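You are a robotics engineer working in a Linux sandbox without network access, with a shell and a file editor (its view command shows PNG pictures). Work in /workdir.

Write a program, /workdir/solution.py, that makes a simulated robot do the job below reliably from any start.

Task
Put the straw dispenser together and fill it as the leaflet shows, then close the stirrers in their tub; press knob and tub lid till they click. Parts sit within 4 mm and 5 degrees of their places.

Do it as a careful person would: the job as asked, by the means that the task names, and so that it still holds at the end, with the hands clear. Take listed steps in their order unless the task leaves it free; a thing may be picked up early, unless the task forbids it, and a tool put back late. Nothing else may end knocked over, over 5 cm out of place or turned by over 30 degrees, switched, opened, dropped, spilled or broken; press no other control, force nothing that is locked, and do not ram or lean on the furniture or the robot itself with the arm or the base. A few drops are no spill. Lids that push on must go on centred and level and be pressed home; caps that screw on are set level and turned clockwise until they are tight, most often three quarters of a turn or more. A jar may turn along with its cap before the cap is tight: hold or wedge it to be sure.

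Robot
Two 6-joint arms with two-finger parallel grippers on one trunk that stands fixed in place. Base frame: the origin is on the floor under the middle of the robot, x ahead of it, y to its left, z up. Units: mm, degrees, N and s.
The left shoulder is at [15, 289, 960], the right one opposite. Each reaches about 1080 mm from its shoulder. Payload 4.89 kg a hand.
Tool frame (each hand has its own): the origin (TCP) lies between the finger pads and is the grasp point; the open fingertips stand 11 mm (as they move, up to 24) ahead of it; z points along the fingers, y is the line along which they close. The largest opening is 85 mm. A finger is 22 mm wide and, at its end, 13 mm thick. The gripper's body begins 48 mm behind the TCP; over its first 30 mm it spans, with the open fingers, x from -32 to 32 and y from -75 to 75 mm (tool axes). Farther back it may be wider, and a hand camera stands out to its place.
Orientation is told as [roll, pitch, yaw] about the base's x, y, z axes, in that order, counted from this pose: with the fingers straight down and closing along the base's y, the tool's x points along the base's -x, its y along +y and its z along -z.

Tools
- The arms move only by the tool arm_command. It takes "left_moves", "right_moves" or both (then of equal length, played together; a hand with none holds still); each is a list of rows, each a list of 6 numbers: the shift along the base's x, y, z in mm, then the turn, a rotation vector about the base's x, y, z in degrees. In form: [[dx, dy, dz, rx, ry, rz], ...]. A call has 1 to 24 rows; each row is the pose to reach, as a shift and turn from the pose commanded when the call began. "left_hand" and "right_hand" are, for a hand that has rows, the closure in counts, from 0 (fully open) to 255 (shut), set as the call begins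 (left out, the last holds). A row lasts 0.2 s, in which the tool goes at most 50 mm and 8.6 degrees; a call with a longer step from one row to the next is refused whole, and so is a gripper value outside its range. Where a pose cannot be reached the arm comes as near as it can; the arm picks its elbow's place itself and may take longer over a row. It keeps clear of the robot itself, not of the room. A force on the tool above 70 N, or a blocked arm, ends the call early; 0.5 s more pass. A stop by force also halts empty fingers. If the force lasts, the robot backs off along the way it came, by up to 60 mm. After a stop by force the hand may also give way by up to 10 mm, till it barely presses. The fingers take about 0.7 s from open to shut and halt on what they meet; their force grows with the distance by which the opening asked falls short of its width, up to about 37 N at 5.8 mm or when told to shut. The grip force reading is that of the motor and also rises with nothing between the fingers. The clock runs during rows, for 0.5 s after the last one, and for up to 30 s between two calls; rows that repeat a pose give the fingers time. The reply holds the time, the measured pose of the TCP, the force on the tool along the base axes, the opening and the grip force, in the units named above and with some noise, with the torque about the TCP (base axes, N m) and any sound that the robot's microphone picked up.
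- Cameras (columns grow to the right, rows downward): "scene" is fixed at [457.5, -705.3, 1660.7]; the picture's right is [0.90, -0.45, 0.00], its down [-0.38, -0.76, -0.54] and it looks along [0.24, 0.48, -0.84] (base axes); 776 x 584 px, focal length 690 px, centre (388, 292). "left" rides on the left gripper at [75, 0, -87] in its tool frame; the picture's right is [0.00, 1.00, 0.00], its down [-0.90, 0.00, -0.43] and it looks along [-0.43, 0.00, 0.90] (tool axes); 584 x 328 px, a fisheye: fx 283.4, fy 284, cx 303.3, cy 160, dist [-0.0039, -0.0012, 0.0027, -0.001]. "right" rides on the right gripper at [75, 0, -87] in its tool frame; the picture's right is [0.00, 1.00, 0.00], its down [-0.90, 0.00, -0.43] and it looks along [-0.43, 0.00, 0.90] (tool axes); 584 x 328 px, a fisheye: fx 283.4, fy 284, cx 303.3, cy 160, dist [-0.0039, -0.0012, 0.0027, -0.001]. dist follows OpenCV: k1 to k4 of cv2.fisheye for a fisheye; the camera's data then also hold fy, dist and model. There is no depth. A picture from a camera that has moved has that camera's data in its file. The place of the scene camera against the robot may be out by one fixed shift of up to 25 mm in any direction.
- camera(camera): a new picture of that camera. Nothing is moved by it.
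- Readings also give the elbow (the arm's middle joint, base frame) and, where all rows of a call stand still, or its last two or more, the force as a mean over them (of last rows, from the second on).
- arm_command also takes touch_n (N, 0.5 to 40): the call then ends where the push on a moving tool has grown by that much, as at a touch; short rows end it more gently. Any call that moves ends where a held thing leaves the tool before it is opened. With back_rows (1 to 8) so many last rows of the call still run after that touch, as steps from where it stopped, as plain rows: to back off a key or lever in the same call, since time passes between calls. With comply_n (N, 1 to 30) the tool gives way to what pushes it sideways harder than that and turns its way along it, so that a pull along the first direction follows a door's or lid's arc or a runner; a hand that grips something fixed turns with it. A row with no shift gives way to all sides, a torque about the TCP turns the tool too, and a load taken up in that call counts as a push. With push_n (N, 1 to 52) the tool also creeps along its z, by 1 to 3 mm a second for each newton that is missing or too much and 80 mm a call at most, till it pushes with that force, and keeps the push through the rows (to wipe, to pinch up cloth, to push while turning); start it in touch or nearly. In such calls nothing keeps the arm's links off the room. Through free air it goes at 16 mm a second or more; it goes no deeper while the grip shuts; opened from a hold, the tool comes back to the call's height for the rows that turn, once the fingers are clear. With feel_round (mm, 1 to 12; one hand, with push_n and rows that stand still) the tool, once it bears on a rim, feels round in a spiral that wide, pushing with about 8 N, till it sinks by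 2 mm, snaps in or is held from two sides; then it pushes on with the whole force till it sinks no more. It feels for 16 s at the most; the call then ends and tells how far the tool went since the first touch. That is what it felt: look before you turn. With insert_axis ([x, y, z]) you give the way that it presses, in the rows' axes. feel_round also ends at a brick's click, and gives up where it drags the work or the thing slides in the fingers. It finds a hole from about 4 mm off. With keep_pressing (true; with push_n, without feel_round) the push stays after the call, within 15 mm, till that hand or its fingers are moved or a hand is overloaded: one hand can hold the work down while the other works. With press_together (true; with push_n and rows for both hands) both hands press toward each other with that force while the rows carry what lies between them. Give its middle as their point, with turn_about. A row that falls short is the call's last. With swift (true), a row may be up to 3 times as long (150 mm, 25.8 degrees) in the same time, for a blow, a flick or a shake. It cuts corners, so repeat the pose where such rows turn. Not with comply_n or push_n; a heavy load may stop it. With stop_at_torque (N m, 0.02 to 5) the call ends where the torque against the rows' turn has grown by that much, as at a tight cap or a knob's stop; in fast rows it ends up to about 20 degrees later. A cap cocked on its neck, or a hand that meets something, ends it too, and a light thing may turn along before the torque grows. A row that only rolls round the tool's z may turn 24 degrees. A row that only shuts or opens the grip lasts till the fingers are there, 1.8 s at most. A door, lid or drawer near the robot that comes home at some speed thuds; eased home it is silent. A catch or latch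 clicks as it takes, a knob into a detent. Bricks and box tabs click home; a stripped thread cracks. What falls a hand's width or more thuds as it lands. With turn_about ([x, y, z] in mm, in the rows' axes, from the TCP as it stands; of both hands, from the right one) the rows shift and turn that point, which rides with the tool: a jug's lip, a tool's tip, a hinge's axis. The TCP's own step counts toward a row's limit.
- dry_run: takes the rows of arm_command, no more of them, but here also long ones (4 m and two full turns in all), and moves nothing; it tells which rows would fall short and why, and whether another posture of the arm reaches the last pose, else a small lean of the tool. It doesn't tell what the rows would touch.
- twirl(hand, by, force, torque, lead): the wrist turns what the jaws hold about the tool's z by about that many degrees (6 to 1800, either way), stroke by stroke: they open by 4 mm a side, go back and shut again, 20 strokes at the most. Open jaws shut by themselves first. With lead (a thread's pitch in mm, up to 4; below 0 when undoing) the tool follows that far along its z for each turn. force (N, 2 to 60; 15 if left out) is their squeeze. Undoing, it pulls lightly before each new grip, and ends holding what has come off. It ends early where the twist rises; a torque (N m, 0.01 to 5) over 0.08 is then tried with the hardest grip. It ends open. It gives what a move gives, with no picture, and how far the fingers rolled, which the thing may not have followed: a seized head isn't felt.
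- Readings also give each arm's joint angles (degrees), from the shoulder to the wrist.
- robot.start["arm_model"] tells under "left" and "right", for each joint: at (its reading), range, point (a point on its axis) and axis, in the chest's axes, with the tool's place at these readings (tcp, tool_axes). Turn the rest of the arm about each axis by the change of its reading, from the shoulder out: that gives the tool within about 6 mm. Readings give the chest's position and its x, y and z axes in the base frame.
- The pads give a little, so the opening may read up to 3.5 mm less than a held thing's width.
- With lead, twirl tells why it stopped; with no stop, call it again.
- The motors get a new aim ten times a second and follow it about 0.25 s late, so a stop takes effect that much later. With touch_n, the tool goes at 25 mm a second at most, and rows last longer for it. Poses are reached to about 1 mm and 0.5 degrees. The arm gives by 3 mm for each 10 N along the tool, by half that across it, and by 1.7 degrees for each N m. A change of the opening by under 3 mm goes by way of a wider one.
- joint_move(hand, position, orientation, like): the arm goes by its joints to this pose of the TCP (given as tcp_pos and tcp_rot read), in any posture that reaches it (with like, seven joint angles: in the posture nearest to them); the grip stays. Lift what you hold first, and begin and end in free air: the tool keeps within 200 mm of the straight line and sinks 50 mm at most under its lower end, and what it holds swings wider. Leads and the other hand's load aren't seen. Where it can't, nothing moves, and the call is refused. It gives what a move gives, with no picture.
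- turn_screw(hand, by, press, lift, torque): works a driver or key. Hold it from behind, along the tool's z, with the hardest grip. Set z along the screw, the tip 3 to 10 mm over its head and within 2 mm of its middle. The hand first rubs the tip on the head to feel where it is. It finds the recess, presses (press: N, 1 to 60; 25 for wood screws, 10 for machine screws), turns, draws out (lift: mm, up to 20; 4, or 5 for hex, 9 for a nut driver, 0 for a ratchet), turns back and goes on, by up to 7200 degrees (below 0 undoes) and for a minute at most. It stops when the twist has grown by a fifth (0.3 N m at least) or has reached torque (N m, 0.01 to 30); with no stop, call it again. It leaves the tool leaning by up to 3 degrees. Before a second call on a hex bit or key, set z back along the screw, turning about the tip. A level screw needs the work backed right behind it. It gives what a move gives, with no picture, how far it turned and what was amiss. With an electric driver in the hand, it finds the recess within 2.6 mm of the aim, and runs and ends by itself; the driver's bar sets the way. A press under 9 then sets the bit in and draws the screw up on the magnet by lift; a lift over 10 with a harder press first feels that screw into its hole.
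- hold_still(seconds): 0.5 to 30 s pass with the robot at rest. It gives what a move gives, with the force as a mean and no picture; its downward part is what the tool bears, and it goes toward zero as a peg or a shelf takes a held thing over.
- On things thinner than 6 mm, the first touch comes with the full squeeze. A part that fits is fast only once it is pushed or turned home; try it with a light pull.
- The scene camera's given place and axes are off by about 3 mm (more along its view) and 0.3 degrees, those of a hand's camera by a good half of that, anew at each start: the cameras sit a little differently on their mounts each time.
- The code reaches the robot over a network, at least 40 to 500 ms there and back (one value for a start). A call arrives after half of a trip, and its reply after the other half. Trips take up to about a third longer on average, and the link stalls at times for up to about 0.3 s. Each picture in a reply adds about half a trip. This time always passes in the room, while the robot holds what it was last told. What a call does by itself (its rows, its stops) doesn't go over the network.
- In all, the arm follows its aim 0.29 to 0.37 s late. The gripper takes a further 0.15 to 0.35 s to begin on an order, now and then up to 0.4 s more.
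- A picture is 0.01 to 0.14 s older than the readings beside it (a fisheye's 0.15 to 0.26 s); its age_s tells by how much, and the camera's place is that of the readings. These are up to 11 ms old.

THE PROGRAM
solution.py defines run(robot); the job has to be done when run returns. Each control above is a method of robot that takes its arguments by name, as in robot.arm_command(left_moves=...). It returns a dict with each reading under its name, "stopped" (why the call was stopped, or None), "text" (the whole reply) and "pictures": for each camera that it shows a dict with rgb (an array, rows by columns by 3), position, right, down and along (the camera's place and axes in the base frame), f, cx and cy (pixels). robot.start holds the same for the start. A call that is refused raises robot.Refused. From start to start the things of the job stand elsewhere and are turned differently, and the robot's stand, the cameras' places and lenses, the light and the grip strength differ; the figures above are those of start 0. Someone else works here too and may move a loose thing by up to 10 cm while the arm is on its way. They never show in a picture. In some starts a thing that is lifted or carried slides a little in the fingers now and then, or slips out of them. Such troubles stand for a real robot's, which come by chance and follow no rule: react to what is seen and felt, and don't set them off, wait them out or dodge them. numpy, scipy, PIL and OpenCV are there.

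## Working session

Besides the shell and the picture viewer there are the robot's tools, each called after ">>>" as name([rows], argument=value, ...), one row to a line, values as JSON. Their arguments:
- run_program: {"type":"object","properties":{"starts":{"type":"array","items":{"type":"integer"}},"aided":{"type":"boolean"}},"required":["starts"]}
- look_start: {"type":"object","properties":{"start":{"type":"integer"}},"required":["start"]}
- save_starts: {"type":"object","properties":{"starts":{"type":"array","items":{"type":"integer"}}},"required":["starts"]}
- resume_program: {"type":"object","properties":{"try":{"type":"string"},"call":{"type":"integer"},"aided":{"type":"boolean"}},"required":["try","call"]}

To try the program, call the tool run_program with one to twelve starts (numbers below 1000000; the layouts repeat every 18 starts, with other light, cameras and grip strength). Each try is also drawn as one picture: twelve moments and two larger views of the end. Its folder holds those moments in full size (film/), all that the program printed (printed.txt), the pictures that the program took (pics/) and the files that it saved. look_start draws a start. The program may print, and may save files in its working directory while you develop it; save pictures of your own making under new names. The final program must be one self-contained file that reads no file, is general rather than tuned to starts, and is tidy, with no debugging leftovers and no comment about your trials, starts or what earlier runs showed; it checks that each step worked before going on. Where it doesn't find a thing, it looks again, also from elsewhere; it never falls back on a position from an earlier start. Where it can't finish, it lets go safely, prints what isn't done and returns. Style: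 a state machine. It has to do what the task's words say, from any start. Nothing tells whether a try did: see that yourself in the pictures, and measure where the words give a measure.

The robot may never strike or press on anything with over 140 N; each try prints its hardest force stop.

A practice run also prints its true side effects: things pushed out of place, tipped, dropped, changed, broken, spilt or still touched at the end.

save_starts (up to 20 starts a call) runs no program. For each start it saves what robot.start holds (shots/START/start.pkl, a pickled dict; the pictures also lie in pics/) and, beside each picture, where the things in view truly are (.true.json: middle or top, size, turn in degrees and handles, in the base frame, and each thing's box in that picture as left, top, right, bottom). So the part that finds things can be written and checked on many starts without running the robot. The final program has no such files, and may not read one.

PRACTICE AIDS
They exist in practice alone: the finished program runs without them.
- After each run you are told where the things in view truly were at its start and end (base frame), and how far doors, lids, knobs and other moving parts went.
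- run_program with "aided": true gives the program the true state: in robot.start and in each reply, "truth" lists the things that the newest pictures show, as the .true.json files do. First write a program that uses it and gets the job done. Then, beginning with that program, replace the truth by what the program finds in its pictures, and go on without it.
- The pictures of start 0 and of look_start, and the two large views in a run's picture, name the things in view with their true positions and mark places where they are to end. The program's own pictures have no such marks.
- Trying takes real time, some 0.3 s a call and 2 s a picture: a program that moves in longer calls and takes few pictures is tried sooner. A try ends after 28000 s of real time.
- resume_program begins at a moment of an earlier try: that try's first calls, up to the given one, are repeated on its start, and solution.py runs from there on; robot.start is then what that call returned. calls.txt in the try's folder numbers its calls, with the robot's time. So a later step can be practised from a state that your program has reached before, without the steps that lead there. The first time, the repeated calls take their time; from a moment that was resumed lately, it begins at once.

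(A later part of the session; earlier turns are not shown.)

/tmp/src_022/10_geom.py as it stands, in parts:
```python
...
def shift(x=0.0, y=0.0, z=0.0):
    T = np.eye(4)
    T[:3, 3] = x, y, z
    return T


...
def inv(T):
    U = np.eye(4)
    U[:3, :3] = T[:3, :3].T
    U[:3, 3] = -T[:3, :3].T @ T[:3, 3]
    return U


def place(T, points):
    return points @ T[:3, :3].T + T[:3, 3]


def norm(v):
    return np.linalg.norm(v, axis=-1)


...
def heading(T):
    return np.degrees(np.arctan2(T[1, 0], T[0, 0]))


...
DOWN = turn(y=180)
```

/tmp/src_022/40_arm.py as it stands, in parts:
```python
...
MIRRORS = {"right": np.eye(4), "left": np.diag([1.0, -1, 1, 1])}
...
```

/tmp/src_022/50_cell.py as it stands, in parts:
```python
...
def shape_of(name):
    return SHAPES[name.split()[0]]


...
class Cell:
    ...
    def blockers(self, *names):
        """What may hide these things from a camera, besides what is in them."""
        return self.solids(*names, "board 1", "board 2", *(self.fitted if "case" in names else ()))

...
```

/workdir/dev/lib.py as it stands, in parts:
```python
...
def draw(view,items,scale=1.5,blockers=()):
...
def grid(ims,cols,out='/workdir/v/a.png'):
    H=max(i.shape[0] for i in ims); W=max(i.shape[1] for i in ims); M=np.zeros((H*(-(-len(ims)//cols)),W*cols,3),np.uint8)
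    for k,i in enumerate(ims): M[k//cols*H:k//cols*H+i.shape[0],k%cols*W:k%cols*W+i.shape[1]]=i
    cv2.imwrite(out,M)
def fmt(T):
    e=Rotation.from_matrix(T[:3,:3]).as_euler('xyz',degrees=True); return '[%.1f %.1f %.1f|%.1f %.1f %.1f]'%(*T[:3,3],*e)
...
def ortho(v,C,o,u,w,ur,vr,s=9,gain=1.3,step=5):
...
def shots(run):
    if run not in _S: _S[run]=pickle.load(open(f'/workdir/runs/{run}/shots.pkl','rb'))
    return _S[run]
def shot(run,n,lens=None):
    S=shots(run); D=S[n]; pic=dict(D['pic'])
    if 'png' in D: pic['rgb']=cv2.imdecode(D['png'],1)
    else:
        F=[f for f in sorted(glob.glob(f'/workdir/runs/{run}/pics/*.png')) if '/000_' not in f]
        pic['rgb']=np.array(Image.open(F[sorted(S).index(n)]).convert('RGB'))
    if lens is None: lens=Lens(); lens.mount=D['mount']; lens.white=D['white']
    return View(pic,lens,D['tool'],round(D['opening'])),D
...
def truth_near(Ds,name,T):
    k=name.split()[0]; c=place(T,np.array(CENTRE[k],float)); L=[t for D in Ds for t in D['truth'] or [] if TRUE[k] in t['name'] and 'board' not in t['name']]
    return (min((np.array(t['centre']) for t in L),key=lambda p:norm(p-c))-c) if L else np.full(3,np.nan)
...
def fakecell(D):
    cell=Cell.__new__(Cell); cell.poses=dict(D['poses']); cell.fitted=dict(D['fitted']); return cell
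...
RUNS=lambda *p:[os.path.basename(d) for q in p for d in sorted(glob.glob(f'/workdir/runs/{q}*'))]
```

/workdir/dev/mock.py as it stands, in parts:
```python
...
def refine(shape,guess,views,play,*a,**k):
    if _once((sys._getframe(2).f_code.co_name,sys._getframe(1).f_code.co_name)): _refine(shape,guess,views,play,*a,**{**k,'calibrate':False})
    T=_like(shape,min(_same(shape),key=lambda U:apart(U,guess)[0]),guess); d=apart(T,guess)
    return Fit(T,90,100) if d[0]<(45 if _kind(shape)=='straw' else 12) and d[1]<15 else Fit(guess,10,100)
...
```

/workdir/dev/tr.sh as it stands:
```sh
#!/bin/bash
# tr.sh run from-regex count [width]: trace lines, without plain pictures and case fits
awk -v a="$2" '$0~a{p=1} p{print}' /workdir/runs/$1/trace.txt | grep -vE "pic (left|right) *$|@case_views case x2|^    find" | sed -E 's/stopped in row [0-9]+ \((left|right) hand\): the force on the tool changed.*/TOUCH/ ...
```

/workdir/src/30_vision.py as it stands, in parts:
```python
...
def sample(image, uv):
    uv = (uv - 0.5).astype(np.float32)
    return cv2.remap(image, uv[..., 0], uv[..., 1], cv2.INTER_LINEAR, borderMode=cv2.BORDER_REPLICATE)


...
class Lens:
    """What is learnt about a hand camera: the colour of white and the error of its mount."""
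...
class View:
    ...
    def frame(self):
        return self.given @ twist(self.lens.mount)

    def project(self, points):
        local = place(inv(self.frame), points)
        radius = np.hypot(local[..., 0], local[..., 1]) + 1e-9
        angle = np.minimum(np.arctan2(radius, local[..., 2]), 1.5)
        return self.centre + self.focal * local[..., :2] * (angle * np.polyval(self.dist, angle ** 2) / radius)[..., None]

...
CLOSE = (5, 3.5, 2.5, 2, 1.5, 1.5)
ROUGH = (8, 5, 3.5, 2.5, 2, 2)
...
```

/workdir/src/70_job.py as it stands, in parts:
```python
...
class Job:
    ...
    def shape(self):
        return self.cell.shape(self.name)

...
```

View /workdir/runs/025_start46/film.png

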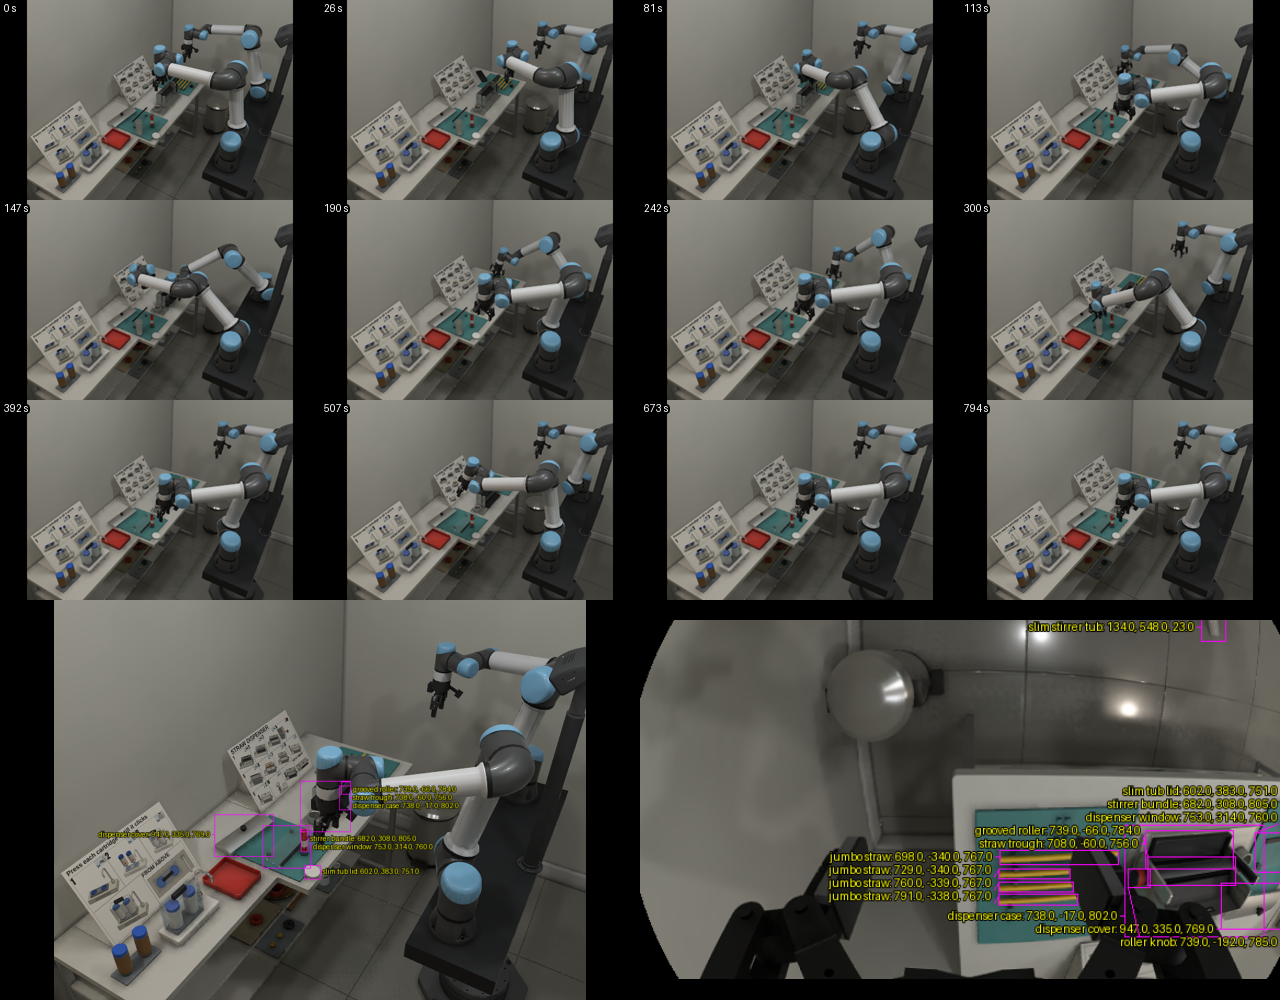

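```bash
cd /workdir && grep -n "find lid" runs/025_start45/trace.txt | head -8 | cut -c1-150; dev/tr.sh 025_start45 '== locate lid' 70 150 | grep -E "lid|T-l|TROUBLE|TOUCH" | head -36
```

```text
22:    find lid [617.5 328.6 751.7|1.7 -0.5 -0.0]0.82 [791.0 509.7 738.5|3.8 -6.1 -0.2]0.57
212:    find lid [620.3 326.7 749.0|-0.3 -1.4 0.0]0.95 [594.4 473.9 741.5|-14.0 -7.7 0.8]0.51
577:    find lid [615.7 326.7 749.0|-1.8 -0.2 0.0]0.98 [601.0 202.7 746.5|-3.5 -7.7 0.3]0.21
603:    find lid [619.8 326.9 748.4|-0.4 -0.9 0.0]0.98 [797.8 506.6 737.5|1.6 -8.8 -0.1]0.50
611:    find lid [615.7 326.8 749.4|-1.2 -0.2 0.0]0.95 [599.6 389.7 745.3|-2.1 -7.7 0.2]0.09
641:    find lid [619.7 327.0 748.9|-0.4 -0.9 0.0]0.97 [821.6 506.1 737.0|-0.2 -13.0 -0.0]0.50
649:    find lid [615.9 326.9 749.4|-1.3 -0.5 0.0]0.98 [584.5 383.0 744.8|3.1 1.5 0.0]0.25
680:    find lid [620.0 327.4 748.6|-0.1 -0.2 0.0]0.96 [792.7 506.7 737.8|1.2 -13.2 -0.2]0.48
== locate lid n332 t742
 335 pic left T-lying [-3.1 3.3 5.1] yaw -110 tilt 0
 locate lid x2 d[-4.6 0.1 0.3|-1.3 1.0 0] share 0.97
== pick lid n337 t753
 340 pic left T-lying [1.3 3.1 5. ] yaw -110 tilt 0
 pick lid x1 d[-0.4 1.2 0.4|-1.3 0.7 0] share 0.17
!! TROUBLE it is not where it was
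== recover lid n340 t760
 343 pic right T-lying [1.3 3.1 5. ] yaw -110 tilt 0
== arrange lid n368 t804
== locate lid n368 t804
 370 pic left T-lying [-2.7 3. 5.6] yaw -110 tilt 0
 locate lid x2 d[-4.1 -0.1 1.1|-0.6 0.7 0] share 0.95
== pick lid n372 t823
 374 pic left T-lying [1.3 3. 4.6] yaw -110 tilt 0
 pick lid x1 d[0.2 1.0 0.6|0.1 0.1 0.0] share 0.95
 pick lid x3 d[-0.4 0.6 1.5|0.9 1.0 0.0] share 0.85
 376 t830 l12T [-349.0 -140.1 41.8|0.4 0.1 29.2] F[-0.1 -0.3 1.9] M[4 4 0] o76.4 g0.0 TOUCH
!! TROUBLE the fingers met something on the way down
== recover lid n376 t830
== survey lid n378 t834
 381 pic right T-lying [1.3 3. 4.6] yaw -110 tilt 0
== arrange lid n406 t877
== locate lid n406 t877
 408 pic left T-lying [-2.6 2.9 5.2] yaw -110 tilt 0
 locate lid x2 d[-3.8 -0.1 0.7|-0.8 0.3 0] share 0.98
== pick lid n410 t896
 413 pic left T-lying [1.2 3. 4.6] yaw -110 tilt 0
 pick lid x1 d[-0.9 3.0 1.1|2.8 1.2 0.0] share 0.58
 pick lid x3 d[-0.1 0.0 0.3|-0.2 0.3 0] share 0.67
 415 t908 l12T [-348.5 -138.6 39.0|-0.3 1.1 178.8] F[ 0.8 -0.6 -0.2] M[-4 -3 -4] o76.2 g0.2 TOUCH
!! TROUBLE the fingers met something on the way down
== recover lid n415 t908
== survey lid n417 t912
 420 pic right T-lying [1.2 3. 4.6] yaw -110 tilt 0
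== arrange lid n445 t956
```

```bash
cd /workdir && cat > dev/q.py <<'EOF'
exec(open('/workdir/dev/lib.py').read())
run='025_start45'; S=shots(run)
ns=[n for n,d in S.items() if d['state']=='survey' and 340<n<368]
print([(n,S[n]['side'],S[n]['tool'][:3,3].round()) for n in ns]); print({s:S[n]['mount'].round(2) for n in ns for s in [S[n]['side']]})
D=S[ns[-1]]; B1,B2=D['poses']['board 1'],D['poses']['board 2']; print(fmt(B1),fmt(B2))
ims=[]
for n in (ns[3],ns[4],ns[8],ns[9],370,374):
    v,_=shot(run,n); ims.append(draw(v,[],1.25))
grid(ims,2)
EOF
OMP_NUM_THREADS=1 python3 dev/q.py
```

```text
[(343, 'right', array([ 521., -130., 1078.])), (345, 'right', array([ 718., -130., 1079.])), (347, 'right', array([ 800., -381., 1080.])), (349, 'right', array([ 740., -379., 1080.])), (351, 'right', array([ 519., -381., 1080.])), (354, 'left', array([ 520.,   30., 1081.])), (356, 'left', array([ 721.,   29., 1080.])), (358, 'left', array([ 799.,  280., 1081.])), (360, 'left', array([ 740.,  280., 1080.])), (362, 'left', array([ 520.,  281., 1079.])), (364, 'left', array([579., 287., 980.])), (366, 'left', array([681., 326., 979.]))]
{'right': array([ 2.31, -0.31,  1.3 , -0.01,  0.08,  0.14]), 'left': array([-0.24,  0.79,  4.53,  0.01, -0.16,  0.05])}
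[775.2 -295.4 740.0|0.0 0.0 -0.1] [778.2 343.5 740.0|-0.0 -0.0 0.0]
```

View /workdir/v/a.png

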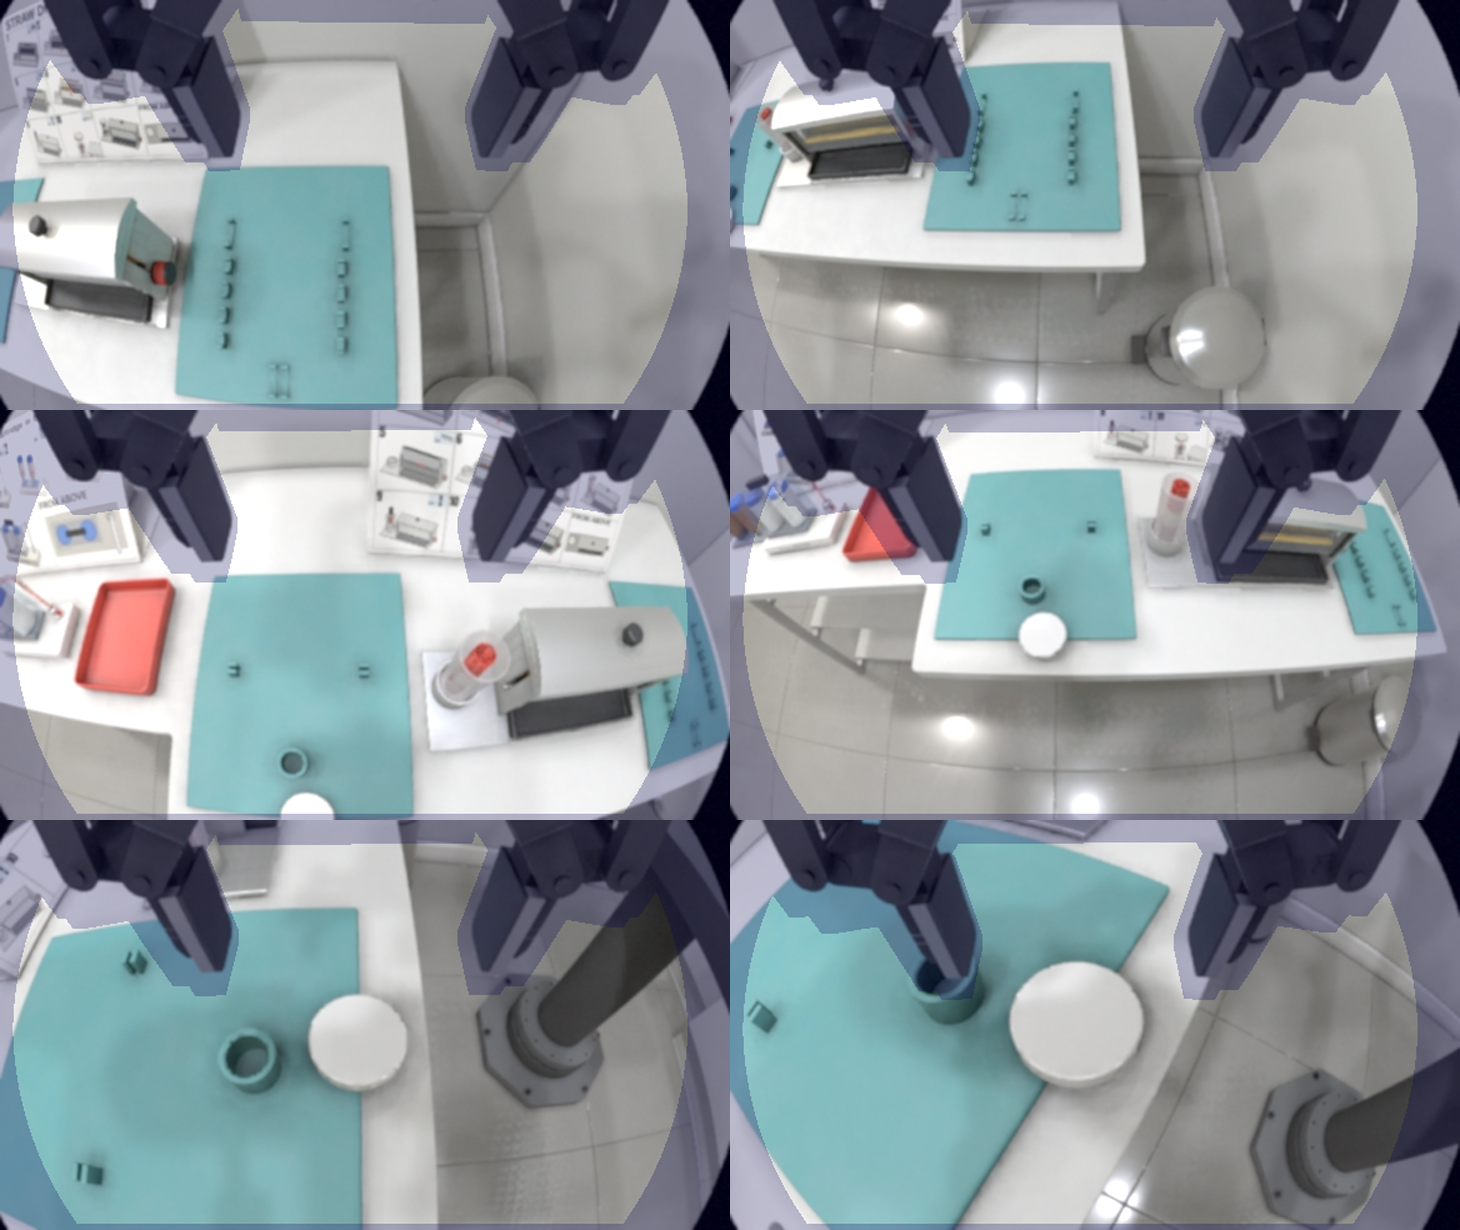

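```bash
cd /workdir && cat > dev/q.py <<'EOF'
exec(open('/workdir/dev/lib.py').read())
run='025_start45'; S=shots(run)
B1,B2=shift(775,-295,740),shift(775,346,740)
ims=[]
for n,B,z in ((349,B1,16),(351,B1,16),(366,B2,20),(370,B2,20)):
    v,_=shot(run,n); im=ortho(v,B,(0,0,z),X,Y,(-160,100),(-110,110),s=2.7,gain=1.0,step=20); ims.append(im)
grid(ims,2)
EOF
OMP_NUM_THREADS=1 python3 dev/q.py; for r in 45 47 49; do echo "-- $r"; awk '/^== pick/{n=$3; p=1; next} p&&/T-lying/{s=$0; sub(/.*T-lying/,"",s); sub(/yaw.*/,"",s); a=$3; p=0} /^    slid/&&n{print n,a,s,$2,$3,$4,$5,$6; n=""}' runs/025_start$r/trace.txt | grep -v straw; done
```

```text
-- 45
trough right  [0.3 0.  8.2]  [0.9 2.1 -0.2|0.4 -1.1 0.2]
roller right  [ 6.6 -0.3 -1.2]  [0.6 0.1 -0.6|-0.0 -0.4 0.1]
knob right  [ 1.1  0.5 -1.8]  [-0.5 -0.1 0.9|0.0 -0.4 -0.0]
window left  [ 1.6  2.5 40.4]  [1.8 -0.2 2.2|0.0 -0.3 0.3]
cover left  [ 1.   2.  18.3]  [0.2 -0.7 5.6|-1.0 -1.3 0.3]
tub left  [ 1.4  3.3 58.1]  [-1.1 -0.4 0.3|0.3 -0.4 0.0]
bundle left  [-1.4 -0.3 55.1]  [0.6 -1.6 0.5|-0.1 0.7 -0.0]
-- 47
trough right  [1.2 0.7 8.6]  [-0.2 -0.2 -0.8|-0.6 0.4 0.0]
roller right  [ 6.   0.8 -0.6]  [-0.0 -0.0 -0.1|0.0 -0.1 0.4]
knob right  [-0.3 -0.1  0.7]  [1.2 0.1 0.7|0.0 -0.1 -0.4]
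window left  [-1.3  0.1 43.1]  [-1.5 -0.1 -0.4|0.0 0.1 -0.0]
cover left  [-0.9 -0.4 23.3]  [-0.2 -0.4 0.6|0.3 0.7 0.2]
tub left  [ 0.9 -0.5 59.9]  [-0.4 0.5 -0.8|-0.2 0.2 -0.0]
bundle left  [ 0.4 -0.5 57.8]  [-0.3 -0.3 0.0|-0.0 -0.9 0.0]
lid left  [ 0.8 -0.2  7.9]  [0.9 0.9 -0.0|0.0 -0.0 -0.0]
-- 49
trough right  [-2.4  1.2 10.6]  [2.2 0.5 -2.9|1.2 -1.7 -0.1]
roller right  [ 6.3 -0.3 -0.3]  [-1.0 -0.7 0.3|0.1 -0.4 -0.3]
knob right  [ 0.7 -0.3  0.4]  [0.1 0.1 -0.4|-0.0 -0.5 0.1]
window left  [ 0.5  0.9 42.9]  [0.4 0.4 -0.0|0.0 -0.4 -0.3]
```

View /workdir/v/a.png

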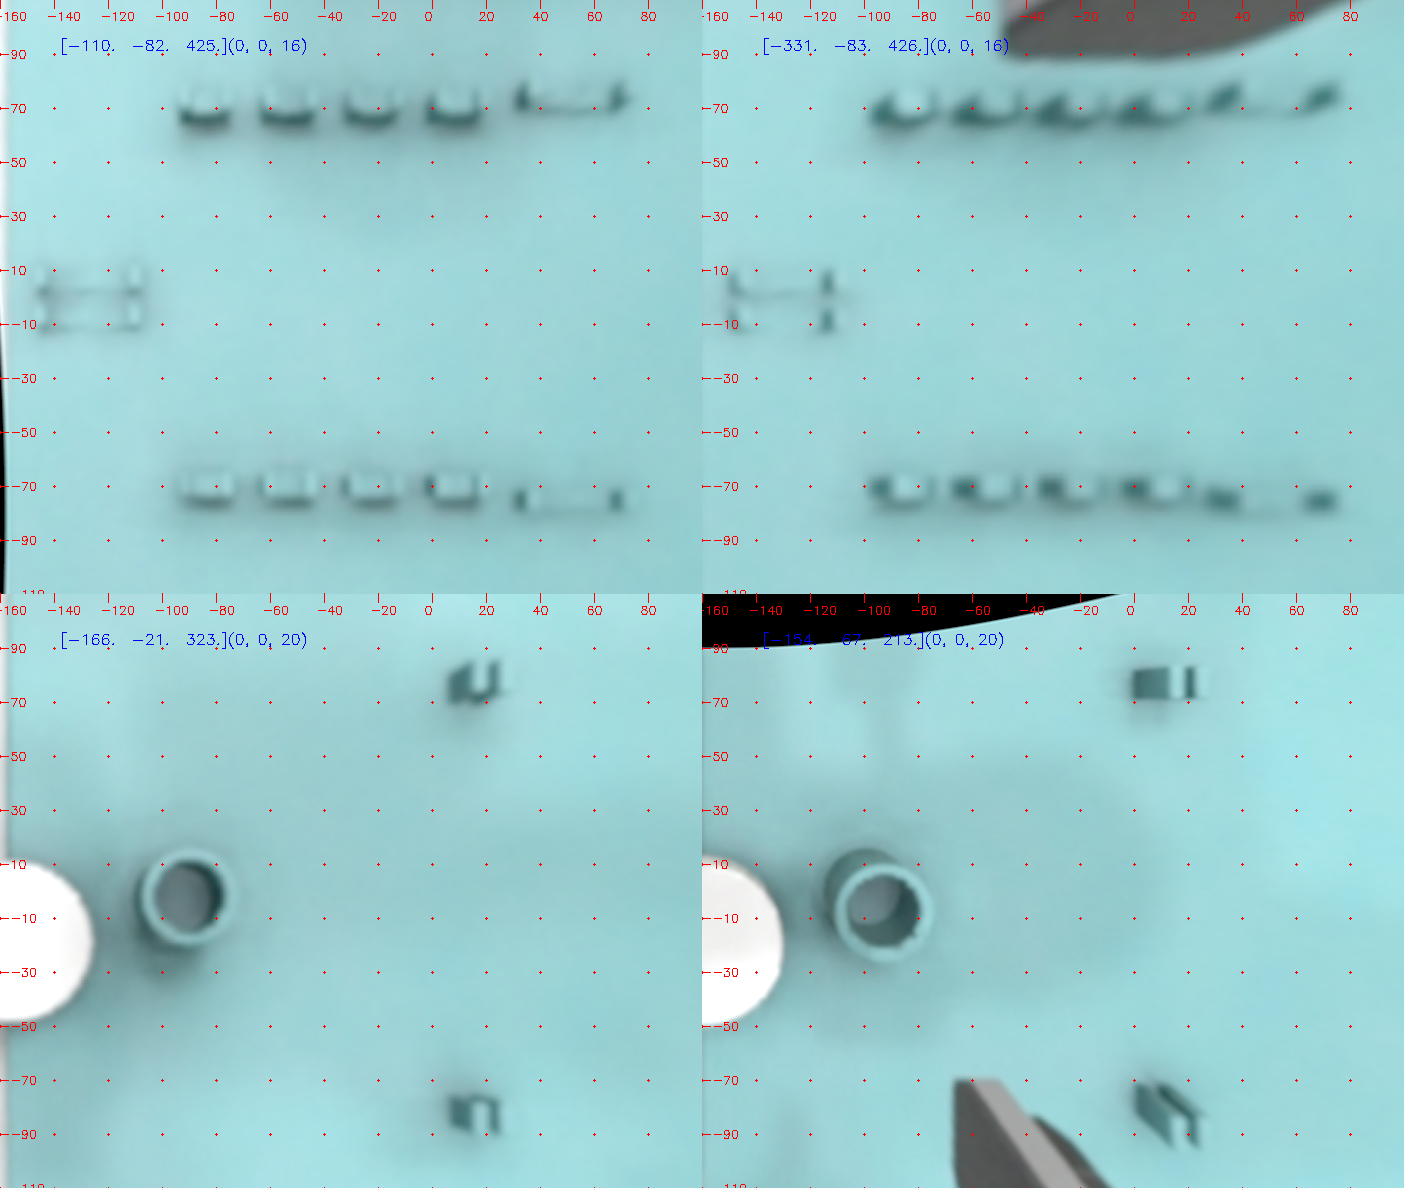

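```bash
cd /workdir && cat > dev/t7.py <<'EOF'
exec(open('/workdir/dev/lib.py').read())
# true mount error from all pictures of round parts with true places, against the mount found by gauge
for run in RUNS(*sys.argv[1:]):
    S=shots(run); o=[]
    for side in MIRRORS:
        ns=[n for n,d in S.items() if d['side']==side and d['state'] in('choose',)]
        g=[S[n]['tool'] for n in ns[:3]]
        yaws=[round(heading(T@DOWN)-heading(S[ns[0]]['poses']['case'])) for T in g]
        last=[d for n,d in S.items() if d['side']==side][-1]
        errs=[]
        for n,d in S.items():
            if d['side']==side and d['state']=='pick' and d['name'].split()[0] in('tub','lid','knob','cover','bundle','roller','window') :
                errs.append(truth_near([d],d['name'],d['poses'][d['name']]))
        e=np.nanmedian(errs,0) if errs else np.zeros(3)
        o.append(f"{side[0]} {[(y+180)%360-180 for y in yaws]} m{last['mount'][:3].round(1)} e{e.round(1)}")
    print(run[:3],run[-2:],*o,sep='  ')
EOF
OMP_NUM_THREADS=1 python3 dev/t7.py 021 022 025
```

```text
021  19  r [90, 90, 0] m[ 0.7 -0.5  1. ] e[0.1 0.  0.6]  l [-90, -91, -180] m[-0.7  0.6  0.4] e[-1.  -0.4  1.1]
021  31  r [90, 90, -180] m[-0.1 -0.7  2. ] e[ 3.7 36.7 -0.2]  l [90, 90, -180] m[ 0.9 -0.1 -1.6] e[0. 0. 0.]
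021  40  r [-90, -90, -180] m[1.  0.7 1. ] e[-0.   0.2  0.2]  l [90, 90, -180] m[ 0.1 -0.8 -0. ] e[ 0.9 -0.3  0.9]
021  41  r [-90, -90, -180] m[ 0.9 -1.9 -2.5] e[-0.4  0.3  1.8]  l [-90, -91, -180] m[0.8 0.  0.6] e[ 0.8 -0.   1.3]
021  42  r [90, 90, -180] m[-2.8 -0.   0.6] e[-0.6 -0.5  0.2]  l [90, -90, 0] m[ 0.4 -0.8  0.9] e[ 0.2 -0.1  1.3]
021  43  r [90, 90, -180] m[ 0.2  0.2 -1.6] e[-0.3  0.3  1.3]  l [90, 90, 1] m[ 0.5  0.4 -0.6] e[-0.4 -0.6  1.7]
022  31  r [90, 90, -180] m[-0.  -0.6  1.9] e[ 0.6  0.4 -0.3]  l [90, 90, -180] m[ 1.2 -0.2 -1.6] e[ 0.3 -0.8  1.4]
022  36  r [90, 90, 0] m[0.2 0.8 0.5] e[-0.4 -0.2  1. ]  l [86, 86, 1] m[-0.2 -1.8  2.4] e[-0.2  0.3  1.4]
022  38  r [-90, -90, -180] m[ 0.6 -0.8  4. ] e[ 0.3 -0.8 -1.1]  l [-90, -90, -180] m[-0.3  2.2  2.8] e[-0.9 -0.2  0.5]
022  39  r [-90, -90, -180] m[ 0.5 -1.3  0.3] e[-0.3  0.3 -0.7]  l [90, 90, -180] m[-1.   1.4  3.3] e[-1.  -0.4  1.3]
022  44  r [90, 90, -180] m[0.6 1.  0.4] e[-0.9 -0.9  0. ]  l [-90, -90, 0] m[0.9 1.3 0. ] e[-0.6  0.3  1.2]
022  52  r [-90, -90, -180] m[-1.1 -0.8 -0.7] e[ 8.4 41.5 -1.3]  l [-90, -90, -180] m[ 1.8  0.1 -2.3] e[0. 0. 0.]
025  38  r [-90, -90, -180] m[ 0.7 -0.9  4.2] e[ 0.1 -0.7 -0.9]  l [-90, -90, -180] m[-0.6  2.2  2.8] e[-0.9  0.1  1.3]
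025  39  r [-90, -90, -180] m[ 0.3 -1.   0.5] e[-0.8  0.5  0.1]  l [90, 90, -180] m[-1.3  1.2  3.4] e[0.5 0.2 1.7]
025  45  r [90, 90, -180] m[ 2.3 -0.3  1.3] e[ 0.1 -0.8 -1.5]  l [90, 90, -180] m[-0.2  0.8  4.5] e[ 0.9  2.5 -1.5]
025  46  r [90, 90, -180] m[ 1.2  1.  -2.1] e[-0.9 -1.3  2.8]  l [90, 90, -180] m[ 0.9  1.3 -2.2] e[-0.3 -0.   1.7]
025  47  r [90, 90, 0] m[1.7 0.8 2.2] e[0.3 0.2 0. ]  l [90, 90, 0] m[ 0.5 -1.5 -0.4] e[ 0.5 -0.5  0.9]
025  48  r [90, 90, -180] m[-1.4  0.   2.7] e[-0.4 -1.  -0.2]  l [90, 90, -180] m[-0.3 -0.7 -1.8] e[-0.1 -0.1  1.2]
025  49  r [90, 90, -180] m[1.2 1.3 0.3] e[-0.3 -0.5  0. ]  l [90, 90, -180] m[-0.4 -1.   4.7] e[-1.   0.4  1.4]
025  52  r [-90, -90, -180] m[-1.1 -0.6 -0.5] e[ 0.1 -0.7 -0.7]  l [-90, -90, -180] m[ 0.9 -0.9 -2.5] e[1.3 0.8 1.7]
```

```bash
cd /workdir && cat > dev/t8.py <<'EOF'
exec(open('/workdir/dev/lib.py').read())
# replay gauge with variants; judge by the errors of located parts against the truth
def judge(run,side,lens):
    S=shots(run); ns=[n for n,d in S.items() if d['state']=='locate' and d['side']==side and d['name'] in('tub','lid','knob','bundle','roller')]; E=[]
    for a,b in list(zip(ns[::2],ns[1::2]))[:4]:
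        (v,D),(w,F)=shot(run,a,lens),shot(run,b,lens); cell=fakecell(D); name=D['name']
        f=refine(shape_of(name),cell.poses[name],[v,w],shape_of(name).play,cell.blockers(name),ROUGH)
        if f.share>0.6: E.append(truth_near([D,F],name,f.pose))
    return np.nanmedian(E,0) if E else np.zeros(3)
for run in RUNS(*sys.argv[1:]):
    S=shots(run)
    for side in MIRRORS:
        ns=[n for n,d in S.items() if d['side']==side and d['state']=='choose'][:3]; o=[]
        for variant in range(3):
            lens=Lens(); lens.white=S[ns[0]]['white']; V=[shot(run,n,lens)[0] for n in ns]; cell=fakecell(S[ns[0]]); sh=cell.shape('case'); bl=cell.blockers('case')
            T=refine(sh,cell.poses['case'],V,sh.play,bl,ROUGH).pose
            if variant==0: f=refine(sh,T,V,sh.play,bl,calibrate=True)
            if variant==1: f=refine(sh,T,V,sh.play,bl,ROUGH+CLOSE,calibrate=True)
            if variant==2:
                lens.certainty=np.diag(1/np.array([2,2,3.5,.25,.25,.25])**2); f=refine(sh,T,V,sh.play,bl,(8,8,5,5,3.5,3.5,2.5,2.5,2,2,1.5,1.5),calibrate=True)
            o.append(f'm{lens.mount[:3].round(1)} {f.share:.2f} e{judge(run,side,lens).round(1)}')
        print(run[-2:],side[0],*o,sep=' | ')
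EOF
OMP_NUM_THREADS=1 python3 dev/t8.py 025_start45 025_start46 025_start49 025_start38 025_start39
```

```text
45 | r | m[ 2.3 -0.3  1.3] 0.74 e[ 0.1 -0.8 -1.5] | m[ 2.3 -0.3  1.3] 0.74 e[ 0.1 -0.8 -1.5] | m[ 2.3 -0.3  1.3] 0.74 e[ 0.  -0.8 -1.5]
45 | l | m[-0.2  0.8  4.5] 0.63 e[ 1.3  3.  -1.3] | m[ 0.6 -1.1  6.4] 0.73 e[0.  1.4 1.4] | m[ 0.5 -1.1  6.5] 0.74 e[0.  1.4 1.4]
46 | r | m[ 1.2  1.  -2.1] 0.76 e[-0.9 -1.3  2.8] | m[ 1.2  1.  -2.2] 0.76 e[-1.  -1.6  3.1] | m[ 1.2  0.9 -2.2] 0.76 e[-0.9 -1.5  2.9]
46 | l | m[ 0.9  1.3 -2.2] 0.76 e[0. 0. 0.] | m[ 1.   1.3 -2.2] 0.76 e[0. 0. 0.] | m[ 1.   1.3 -2.2] 0.76 e[0. 0. 0.]
49 | r | m[1.2 1.3 0.3] 0.80 e[-0.3 -0.5  0. ] | m[1.2 1.3 0.3] 0.79 e[-0.3 -0.5  0. ] | m[1.2 1.3 0.3] 0.79 e[-0.3 -0.5  0. ]
49 | l | m[-0.4 -1.   4.7] 0.77 e[0. 0. 0.] | m[-0.4 -1.2  5. ] 0.81 e[0. 0. 0.] | m[-0.5 -1.1  5. ] 0.81 e[0. 0. 0.]
38 | r | m[ 0.7 -0.9  4.2] 0.81 e[ 0.1 -0.7 -0.9] | m[ 0.9 -0.7  4.5] 0.80 e[ 0.  -0.7 -0.7] | m[ 0.9 -0.7  4.6] 0.80 e[ 0.  -0.7 -0.7]
38 | l | m[-0.6  2.2  2.8] 0.82 e[-1.   0.1  1.1] | m[-0.7  2.2  2.9] 0.82 e[-1.   0.1  1.1] | m[-0.6  2.3  2.9] 0.81 e[-1.1  0.1  1.1]
39 | r | m[ 0.3 -1.   0.5] 0.80 e[-0.8  0.5  0.1] | m[ 0.4 -0.9  0.6] 0.80 e[-0.8  0.6  0.2] | m[ 0.4 -1.   0.6] 0.79 e[-0.8  0.6  0.1]
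39 | l | m[-1.3  1.2  3.4] 0.79 e[0.5 0.4 1.7] | m[-1.3  1.1  3.5] 0.79 e[0.5 0.3 1.7] | m[-1.3  1.1  3.5] 0.79 e[0.5 0.3 1.7]
```

```bash
cd /workdir && dev/tr.sh 025_start49 '== release straw 3' 200 200 | grep -vE "^ [0-9]+ t|track straw|plan" | head -16; grep -n "find straw" runs/025_start49/trace.txt | tail -12 | head -5 | cut -c1-220; cat > dev/q.py <<'EOF'
exec(open('/workdir/dev/lib.py').read())
run='025_start49'; S=shots(run)
ns=[n for n,d in S.items() if d['state']=='check' and d['name']=='straw 3']; print(ns)
ims=[]
for n in ns[:4]:
    v,D=shot(run,n); C=D['poses']['case']; ims.append(draw(v,[],1.25))
    print([ (place(inv(C),np.array(t['centre'])).round(),t['yaw']-round(heading(C))) for t in D['truth'] if 'jumbo' in t['name']])
grid(ims,2)
EOF
OMP_NUM_THREADS=1 python3 dev/q.py
```

```text
== release straw 3 n213 t472
== check straw 3 n215 t476
 216 pic right T-case [-0.1 -3.9 55. ] yaw 90 tilt 90 T-case [-1. 20.3 65. ] yaw -90 tilt 90 T-case [-1.9 12.3 60. ] yaw 90 tilt 90
check straw 3 [-0.9 1.2 -1.6|0.0 -0.4 -0.7] 0.14
 220 pic right T-case [-0.2 -3.9 55. ] yaw 90 tilt 90 T-case [-1. 20.3 65. ] yaw -90 tilt 90 T-case [-1.9 12.3 60. ] yaw 90 tilt 90
check straw 3 [-0.9 0.8 -2.2|0.0 0.0 -0.1] 0.28
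 222 pic right T-case [-0.2 -3.9 55. ] yaw 90 tilt 90 T-case [-1. 20.3 65. ] yaw -90 tilt 90 T-case [-1.9 12.3 60. ] yaw 90 tilt 90
check straw 3 [-1.0 0.8 -2.2|0 0.2 -0.1] 0.24
!! TROUBLE it is not to be seen at its place
== recover straw 3 n222 t490
== arrange straw 3 n250 t532
== locate straw 3 n250 t532
 locate straw x2 d[0.4 0.1 -0.7|0 0.3 -0.1] share 0.99
== pick straw 3 n254 t568
 pick straw x1 d[0 -0.4 -0.2|0.0 -0.1 -0.1] share 0.95
 pick straw x3 d[-0.2 -0.2 0.4|0.0 -0.4 -0.1] share 0.99
493:    find straw [670.5 434.6 747.3|-0.0 0.2 -0.6]0.75 [765.9 540.5 766.7|-0.0 -0.4 89.9]0.43
513:    find straw [668.6 443.8 748.8|0.0 0.6 0.9]0.27
514:    find straw [766.3 540.6 766.5|-0.0 0.6 89.3]0.47 [605.5 541.1 752.9|-0.0 -0.8 90.0]0.31
526:    find straw [672.5 434.3 747.2|-0.0 0.2 -0.3]0.76 [668.6 578.8 749.1|-0.0 -0.1 -0.1]0.45
546:    find straw [664.0 445.2 747.6|0.0 -0.4 -0.1]0.33
[216, 217, 220, 222, 271, 272]
[(array([ 238., -158.,   27.]), -126.0), (array([-0., -4., 55.]), 90.0), (array([-1., 20., 65.]), -90.0), (array([-2., 12., 60.]), 90.0)]
[(array([ 238., -158.,   27.]), -126.0), (array([-0., -4., 55.]), 90.0), (array([-1., 20., 65.]), -90.0), (array([-2., 12., 60.]), 90.0)]
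[(array([ 238., -158.,   27.]), -126.0), (array([-0., -4., 55.]), 90.0), (array([-1., 20., 65.]), -90.0), (array([-2., 12., 60.]), 90.0)]
[(array([ 238., -158.,   27.]), -126.0), (array([-0., -4., 55.]), 90.0), (array([-1., 20., 65.]), -90.0), (array([-2., 12., 60.]), 90.0)]
```

View /workdir/v/a.png

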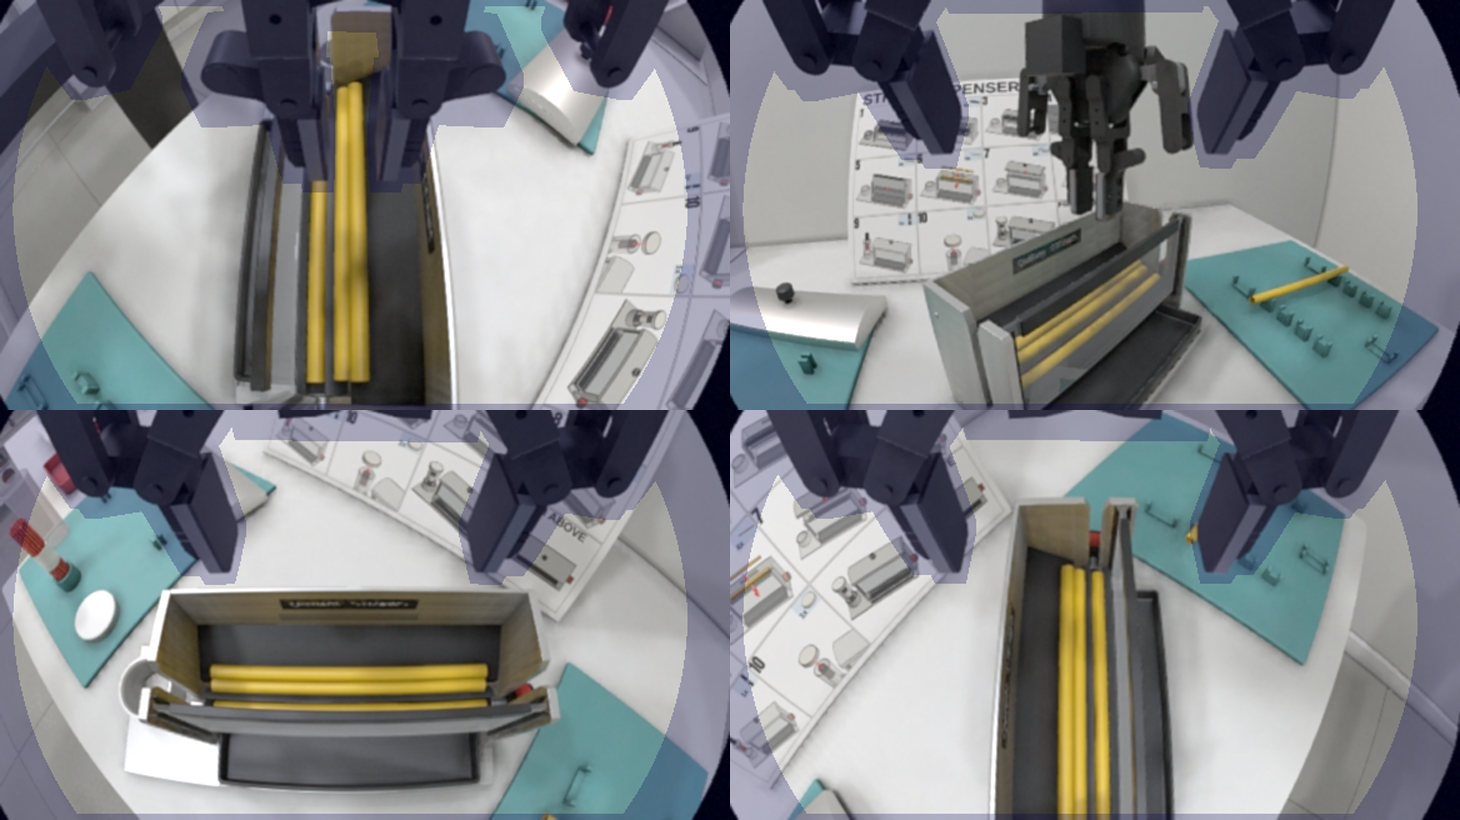

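```bash
cd /workdir && for r in 38 48 49; do echo "-- $r"; dev/tr.sh 025_start$r '== thread window' 40 140 | grep -E "^ [0-9]+ t.*T |T-inhand|slid|TROUBLE|== (release)" | head -13; done; echo; dev/tr.sh 025_start52 '== thread roller' 8 140; grep -E "fell short|short" runs/025_start47/trace.txt | cut -c1-330 | head -3
```

```text
-- 38
 150 t334 l24T [-1.2 -18.2 124.9|-0.1 3.9 0.3] F[-0.2 -0.3 -0.8] M[-1 7 -2] o5.7 g33.9 TOUCH
 152 t337 l13T [0.1 -17.8 120.2|-0.1 2.1 0.2] F[0.3 0.7 0.8] M[ 3 18 -1] o5.7 g33.8 TOUCH
!! TROUBLE it caught on the way in
 154 pic left T-inhand [-2.6 0. 42.1] yaw 0 tilt 2
 slid [2.2 -0.3 0.3|0.0 0.1 -0.2] obs [125.7 -87.3 262.3|0.4 -46.3 150.1]
 160 t351 l24T [2.0 -17.4 125.6|-0.1 3.8 -0.1] F[-0.9 -0.4 -0.3] M[-5 3 -6] o5.7 g34.4 TOUCH
 162 t353 l13T [0.6 -17.5 122.7|-0.2 3.0 0.0] F[-1.1 -0.5 -0.7] M[-3 6 -2] o5.7 g34.2 TOUCH
!! TROUBLE it caught on the way in
 164 pic left T-inhand [ 1.1 -0.1 42. ] yaw 0 tilt 3
 slid [1.0 1.1 0.2|-0.1 0.4 -0.6] obs [125.5 -87.3 262.3|0.4 -46.3 150.1]
 170 t366 l24T [-0.9 -17.0 125.2|0 3.9 -0.4] F[-0.6 1. -0. ] M[1 9 0] o5.7 g34.5 TOUCH
 172 t371 l13T [-0.4 -16.9 111.0|0.2 0 -0.1] F[-0.8 -0.5 -0.6] M[-1 -1 6] o5.7 g34.3
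 173 t375 l18T [-0.6 -16.7 38.8|0.2 0.1 0.0] F[-0.8 -1.7 6.9] M[-3 8 1] o5.7 g34.2
-- 48
 144 t344 l24T [-1.7 -16.9 124.8|0.2 3.5 0.2] F[-0.7 0. -0.5] M[ 1 11 3] o5.5 g29.6 TOUCH
 146 t348 l13T [-0.1 -16.9 120.4|0.0 2.3 0.1] F[-0.6 0.4 1.1] M[ 2 17 -3] o5.5 g29.2 TOUCH
!! TROUBLE it caught on the way in
 148 pic left T-inhand [-2.8 0.2 41.4] yaw 0 tilt 2
 slid [2.0 -0.4 0.3|0.0 0.1 -0.2] obs [122.6 -90.5 260.4|0.2 -46.3 149.7]
 154 t362 l24T [2.0 -17.9 124.9|-0.2 3.8 -0.2] F[-0.2 1. -0.7] M[-2 13 0] o5.5 g29.6 TOUCH
 156 t367 l13T [0.6 -17.6 111.1|0.0 0.5 -0.1] F[-0. -0.3 -1. ] M[-1 3 3] o5.5 g28.8
 157 t372 l18T [0.8 -17.6 39.4|0.1 0.1 -0.1] F[-0.5 -0.1 1. ] M[0 3 6] o5.5 g29.1 TOUCH
== release window n157 t372
-- 49
 131 t300 l24T [-4.7 -18.5 124.7|0.2 3.7 0.0] F[-0.9 0.1 -1.7] M[5 7 3] o5.9 g23.5 TOUCH
 133 t303 l14T [0.6 -18.2 120.6|0.3 2.1 0.0] F[-1.8 -1. 1. ] M[-4 24 0] o5.9 g23.8 TOUCH
!! TROUBLE it caught on the way in
 135 pic left T-inhand [-5.6 0.2 41.4] yaw -0 tilt 2
 slid [5.9 0.4 0.3|0.0 0 0.2] obs [-50.0 -147.8 261.2|-0.2 -45.8 68.8]
 141 t317 l24T [0.1 -17.4 125.2|0.3 3.9 0.0] F[-1. -0.7 -0.6] M[-2 5 -2] o5.9 g23.7 TOUCH
 143 t321 l13T [0 -17.6 111.8|0 0.2 0.1] F[-0.5 0.4 -0.1] M[ 5 1 -1] o5.9 g23.4
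 144 t326 l18T [0.5 -17.7 39.5|0 0 0.1] F[-0.9 0.6 4.9] M[ 2 -38 -5] o5.9 g23.5
== release window n144 t326

== thread roller n99 t234
 100 t236 r6 [-1.7 0.7 127.4|0.1 2.6 -0.2] F[0.2 0.2 0.2] M[0 4 2] o29.5 g33.7
 101 t239 r13T [0.6 -0.2 127.6|0.1 2.6 -0.3] F[-0.9 -0.5 -1.3] M[-5 3 -1] o29.5 g34.0 TOUCH
 102 t240 r2 [0.2 -0.1 127.5|0.1 2.6 -0.2] F[-0.7 0.2 -1.7] M[ 0 5 -2] o29.5 g33.4
 103 t243 r13T [0.1 -0.1 113.9|-0.2 0.0 0.1] F[-2.3 -3.4 -0.8] M[-3 3 1] o29.5 g34.0
!! TROUBLE it caught on the way in
== recover roller n103 t243
 104 t246 r7 [0.6 0.4 146.6|-0.1 0.0 0.1] F[ 0.6 -1. -0.5] M[-2 3 -1] o29.5 g33.4
!! TROUBLE the right arm was stopped: fell short
!! TROUBLE the right arm was stopped: fell short
```

```bash
cd /workdir && for r in 39 52 45 47; do echo "-- $r"; dev/tr.sh 025_start$r '== align window' 60 120 | grep -E "^ [0-9]+ t.*T |T-inhand|T-case|TROUBLE" | uniq -f3 | head -6; done; cat > dev/q.py <<'EOF'
exec(open('/workdir/dev/lib.py').read())
ims=[]
for run in ('025_start39','025_start47'):
    S=shots(run)
    ns=[n for n,d in S.items() if d['state']=='check' and d['name'] in('roller','knob')]+[n for n,d in S.items() if d['state']=='align' and d['name'] in('knob',)]
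    best=[]
    for n in ns:
        v,D=shot(run,n); C=D['poses']['case']; e=place(inv(C),v.frame[:3,3])
        for sx in (1,-1):
            P=place(C,np.array([[110*sx,-17.6,118.]]))
            if sample(v.free,v.project(P)[None])[0,0]>0.9 and e[0]*sx<100: best.append((norm(e-[110*sx,-17.6,118]),n,sx))
    for _,n,sx in sorted(best)[:2]:
        v,D=shot(run,n); C=D['poses']['case']; ims.append(ortho(v,C,(110*sx,0,0),Y,Z,(-35,0),(100,130),s=14,gain=1.6))
grid(ims,2)
EOF
OMP_NUM_THREADS=1 python3 dev/q.py
```

```text
-- 39
 149 pic left T-inhand [-0.4 0.2 42.7] yaw 0 tilt 0
 151 pic right T-inhand [-0.2 0. 42.6] yaw 0 tilt 0
 155 t398 l24T [1.4 -17.5 125.1|-0.1 3.5 0.1] F[-0.3 0.6 -1. ] M[-2 11 -2] o5.6 g30.4 TOUCH
 157 t402 l13T [0.1 -17.2 112.0|0.2 -0.2 -0.1] F[ 0.2 0.5 -1.1] M[0 3 2] o5.6 g30.1
 158 t407 l18T [0.5 -17.4 39.6|0.0 -0.1 -0.2] F[-1.5 -3.4 2.8] M[-1 6 3] o5.6 g30.2
 161 pic left T-case [ -0.2 -18. 82. ] yaw 0 tilt 0
-- 52
 153 pic left T-inhand [-1.3 0.2 43.2] yaw -0 tilt 0
 155 pic right T-inhand [-1.1 0.1 43.2] yaw -0 tilt 0
 158 t360 l24T [2.8 -17.3 124.7|0.2 3.7 -0.2] F[-1.3 0.8 -1. ] M[ 0 10 1] o5.5 g31.6 TOUCH
 160 t365 l13T [-0.4 -17.5 110.7|0.1 0.3 -0.2] F[0.4 0.6 0.2] M[-2 0 -2] o5.5 g32.3
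 161 t369 l18T [0.4 -18.1 40.3|0.1 0.0 -0.3] F[-0.6 -0. 0.7] M[-1 -5 -5] o5.5 g32.2 TOUCH
 165 pic left T-case [ 1.6 -17. 82. ] yaw 0 tilt 0
-- 45
 155 pic left T-inhand [-2.1 -0. 39.5] yaw 0 tilt 0
 157 pic right T-inhand [-2. -0. 39.3] yaw 0 tilt 0
 160 t381 l24T [1.5 -18.4 125.1|-0.1 3.8 0.1] F[-0.9 -0.4 -1.4] M[ 2 18 0] o5.8 g27.4 TOUCH
 162 t386 l13T [-1.5 -18.0 110.6|0 0.2 0.2] F[-0.2 2.3 -0.7] M[ 9 1 -15] o6.2 g27.5
 163 t390 l18T [0.6 -17.7 39.5|-0.1 0.0 0.2] F[-1.5 -0.8 5.7] M[-2 2 -5] o6.2 g27.2
 167 pic left T-case [ 1.4 -17.8 82. ] yaw 0 tilt 0
-- 47
 120 pic left T-inhand [-0.9 -0.2 42.2] yaw -180 tilt 0
 122 pic right T-inhand [-0.9 -0.1 42.5] yaw -180 tilt 0
 125 t288 l24T [0.7 -17.4 125.3|0.1 3.8 0.2] F[-0. -0.6 -0.3] M[ 1 10 -1] o5.7 g40.1 TOUCH
 127 t292 l11T [0.2 -17.8 112.2|-0.1 0.1 0.1] F[ 1. -1.4 -0.5] M[-14 -4 3] o5.7 g39.5
 128 t296 l18T [0.3 -17.7 39.6|0.1 0.1 0.1] F[ 0.8 -1.6 1.3] M[-5 -7 4] o5.7 g40.0 TOUCH
 132 pic left T-case [ 1.3 -17.7 82. ] yaw -180 tilt 0
```

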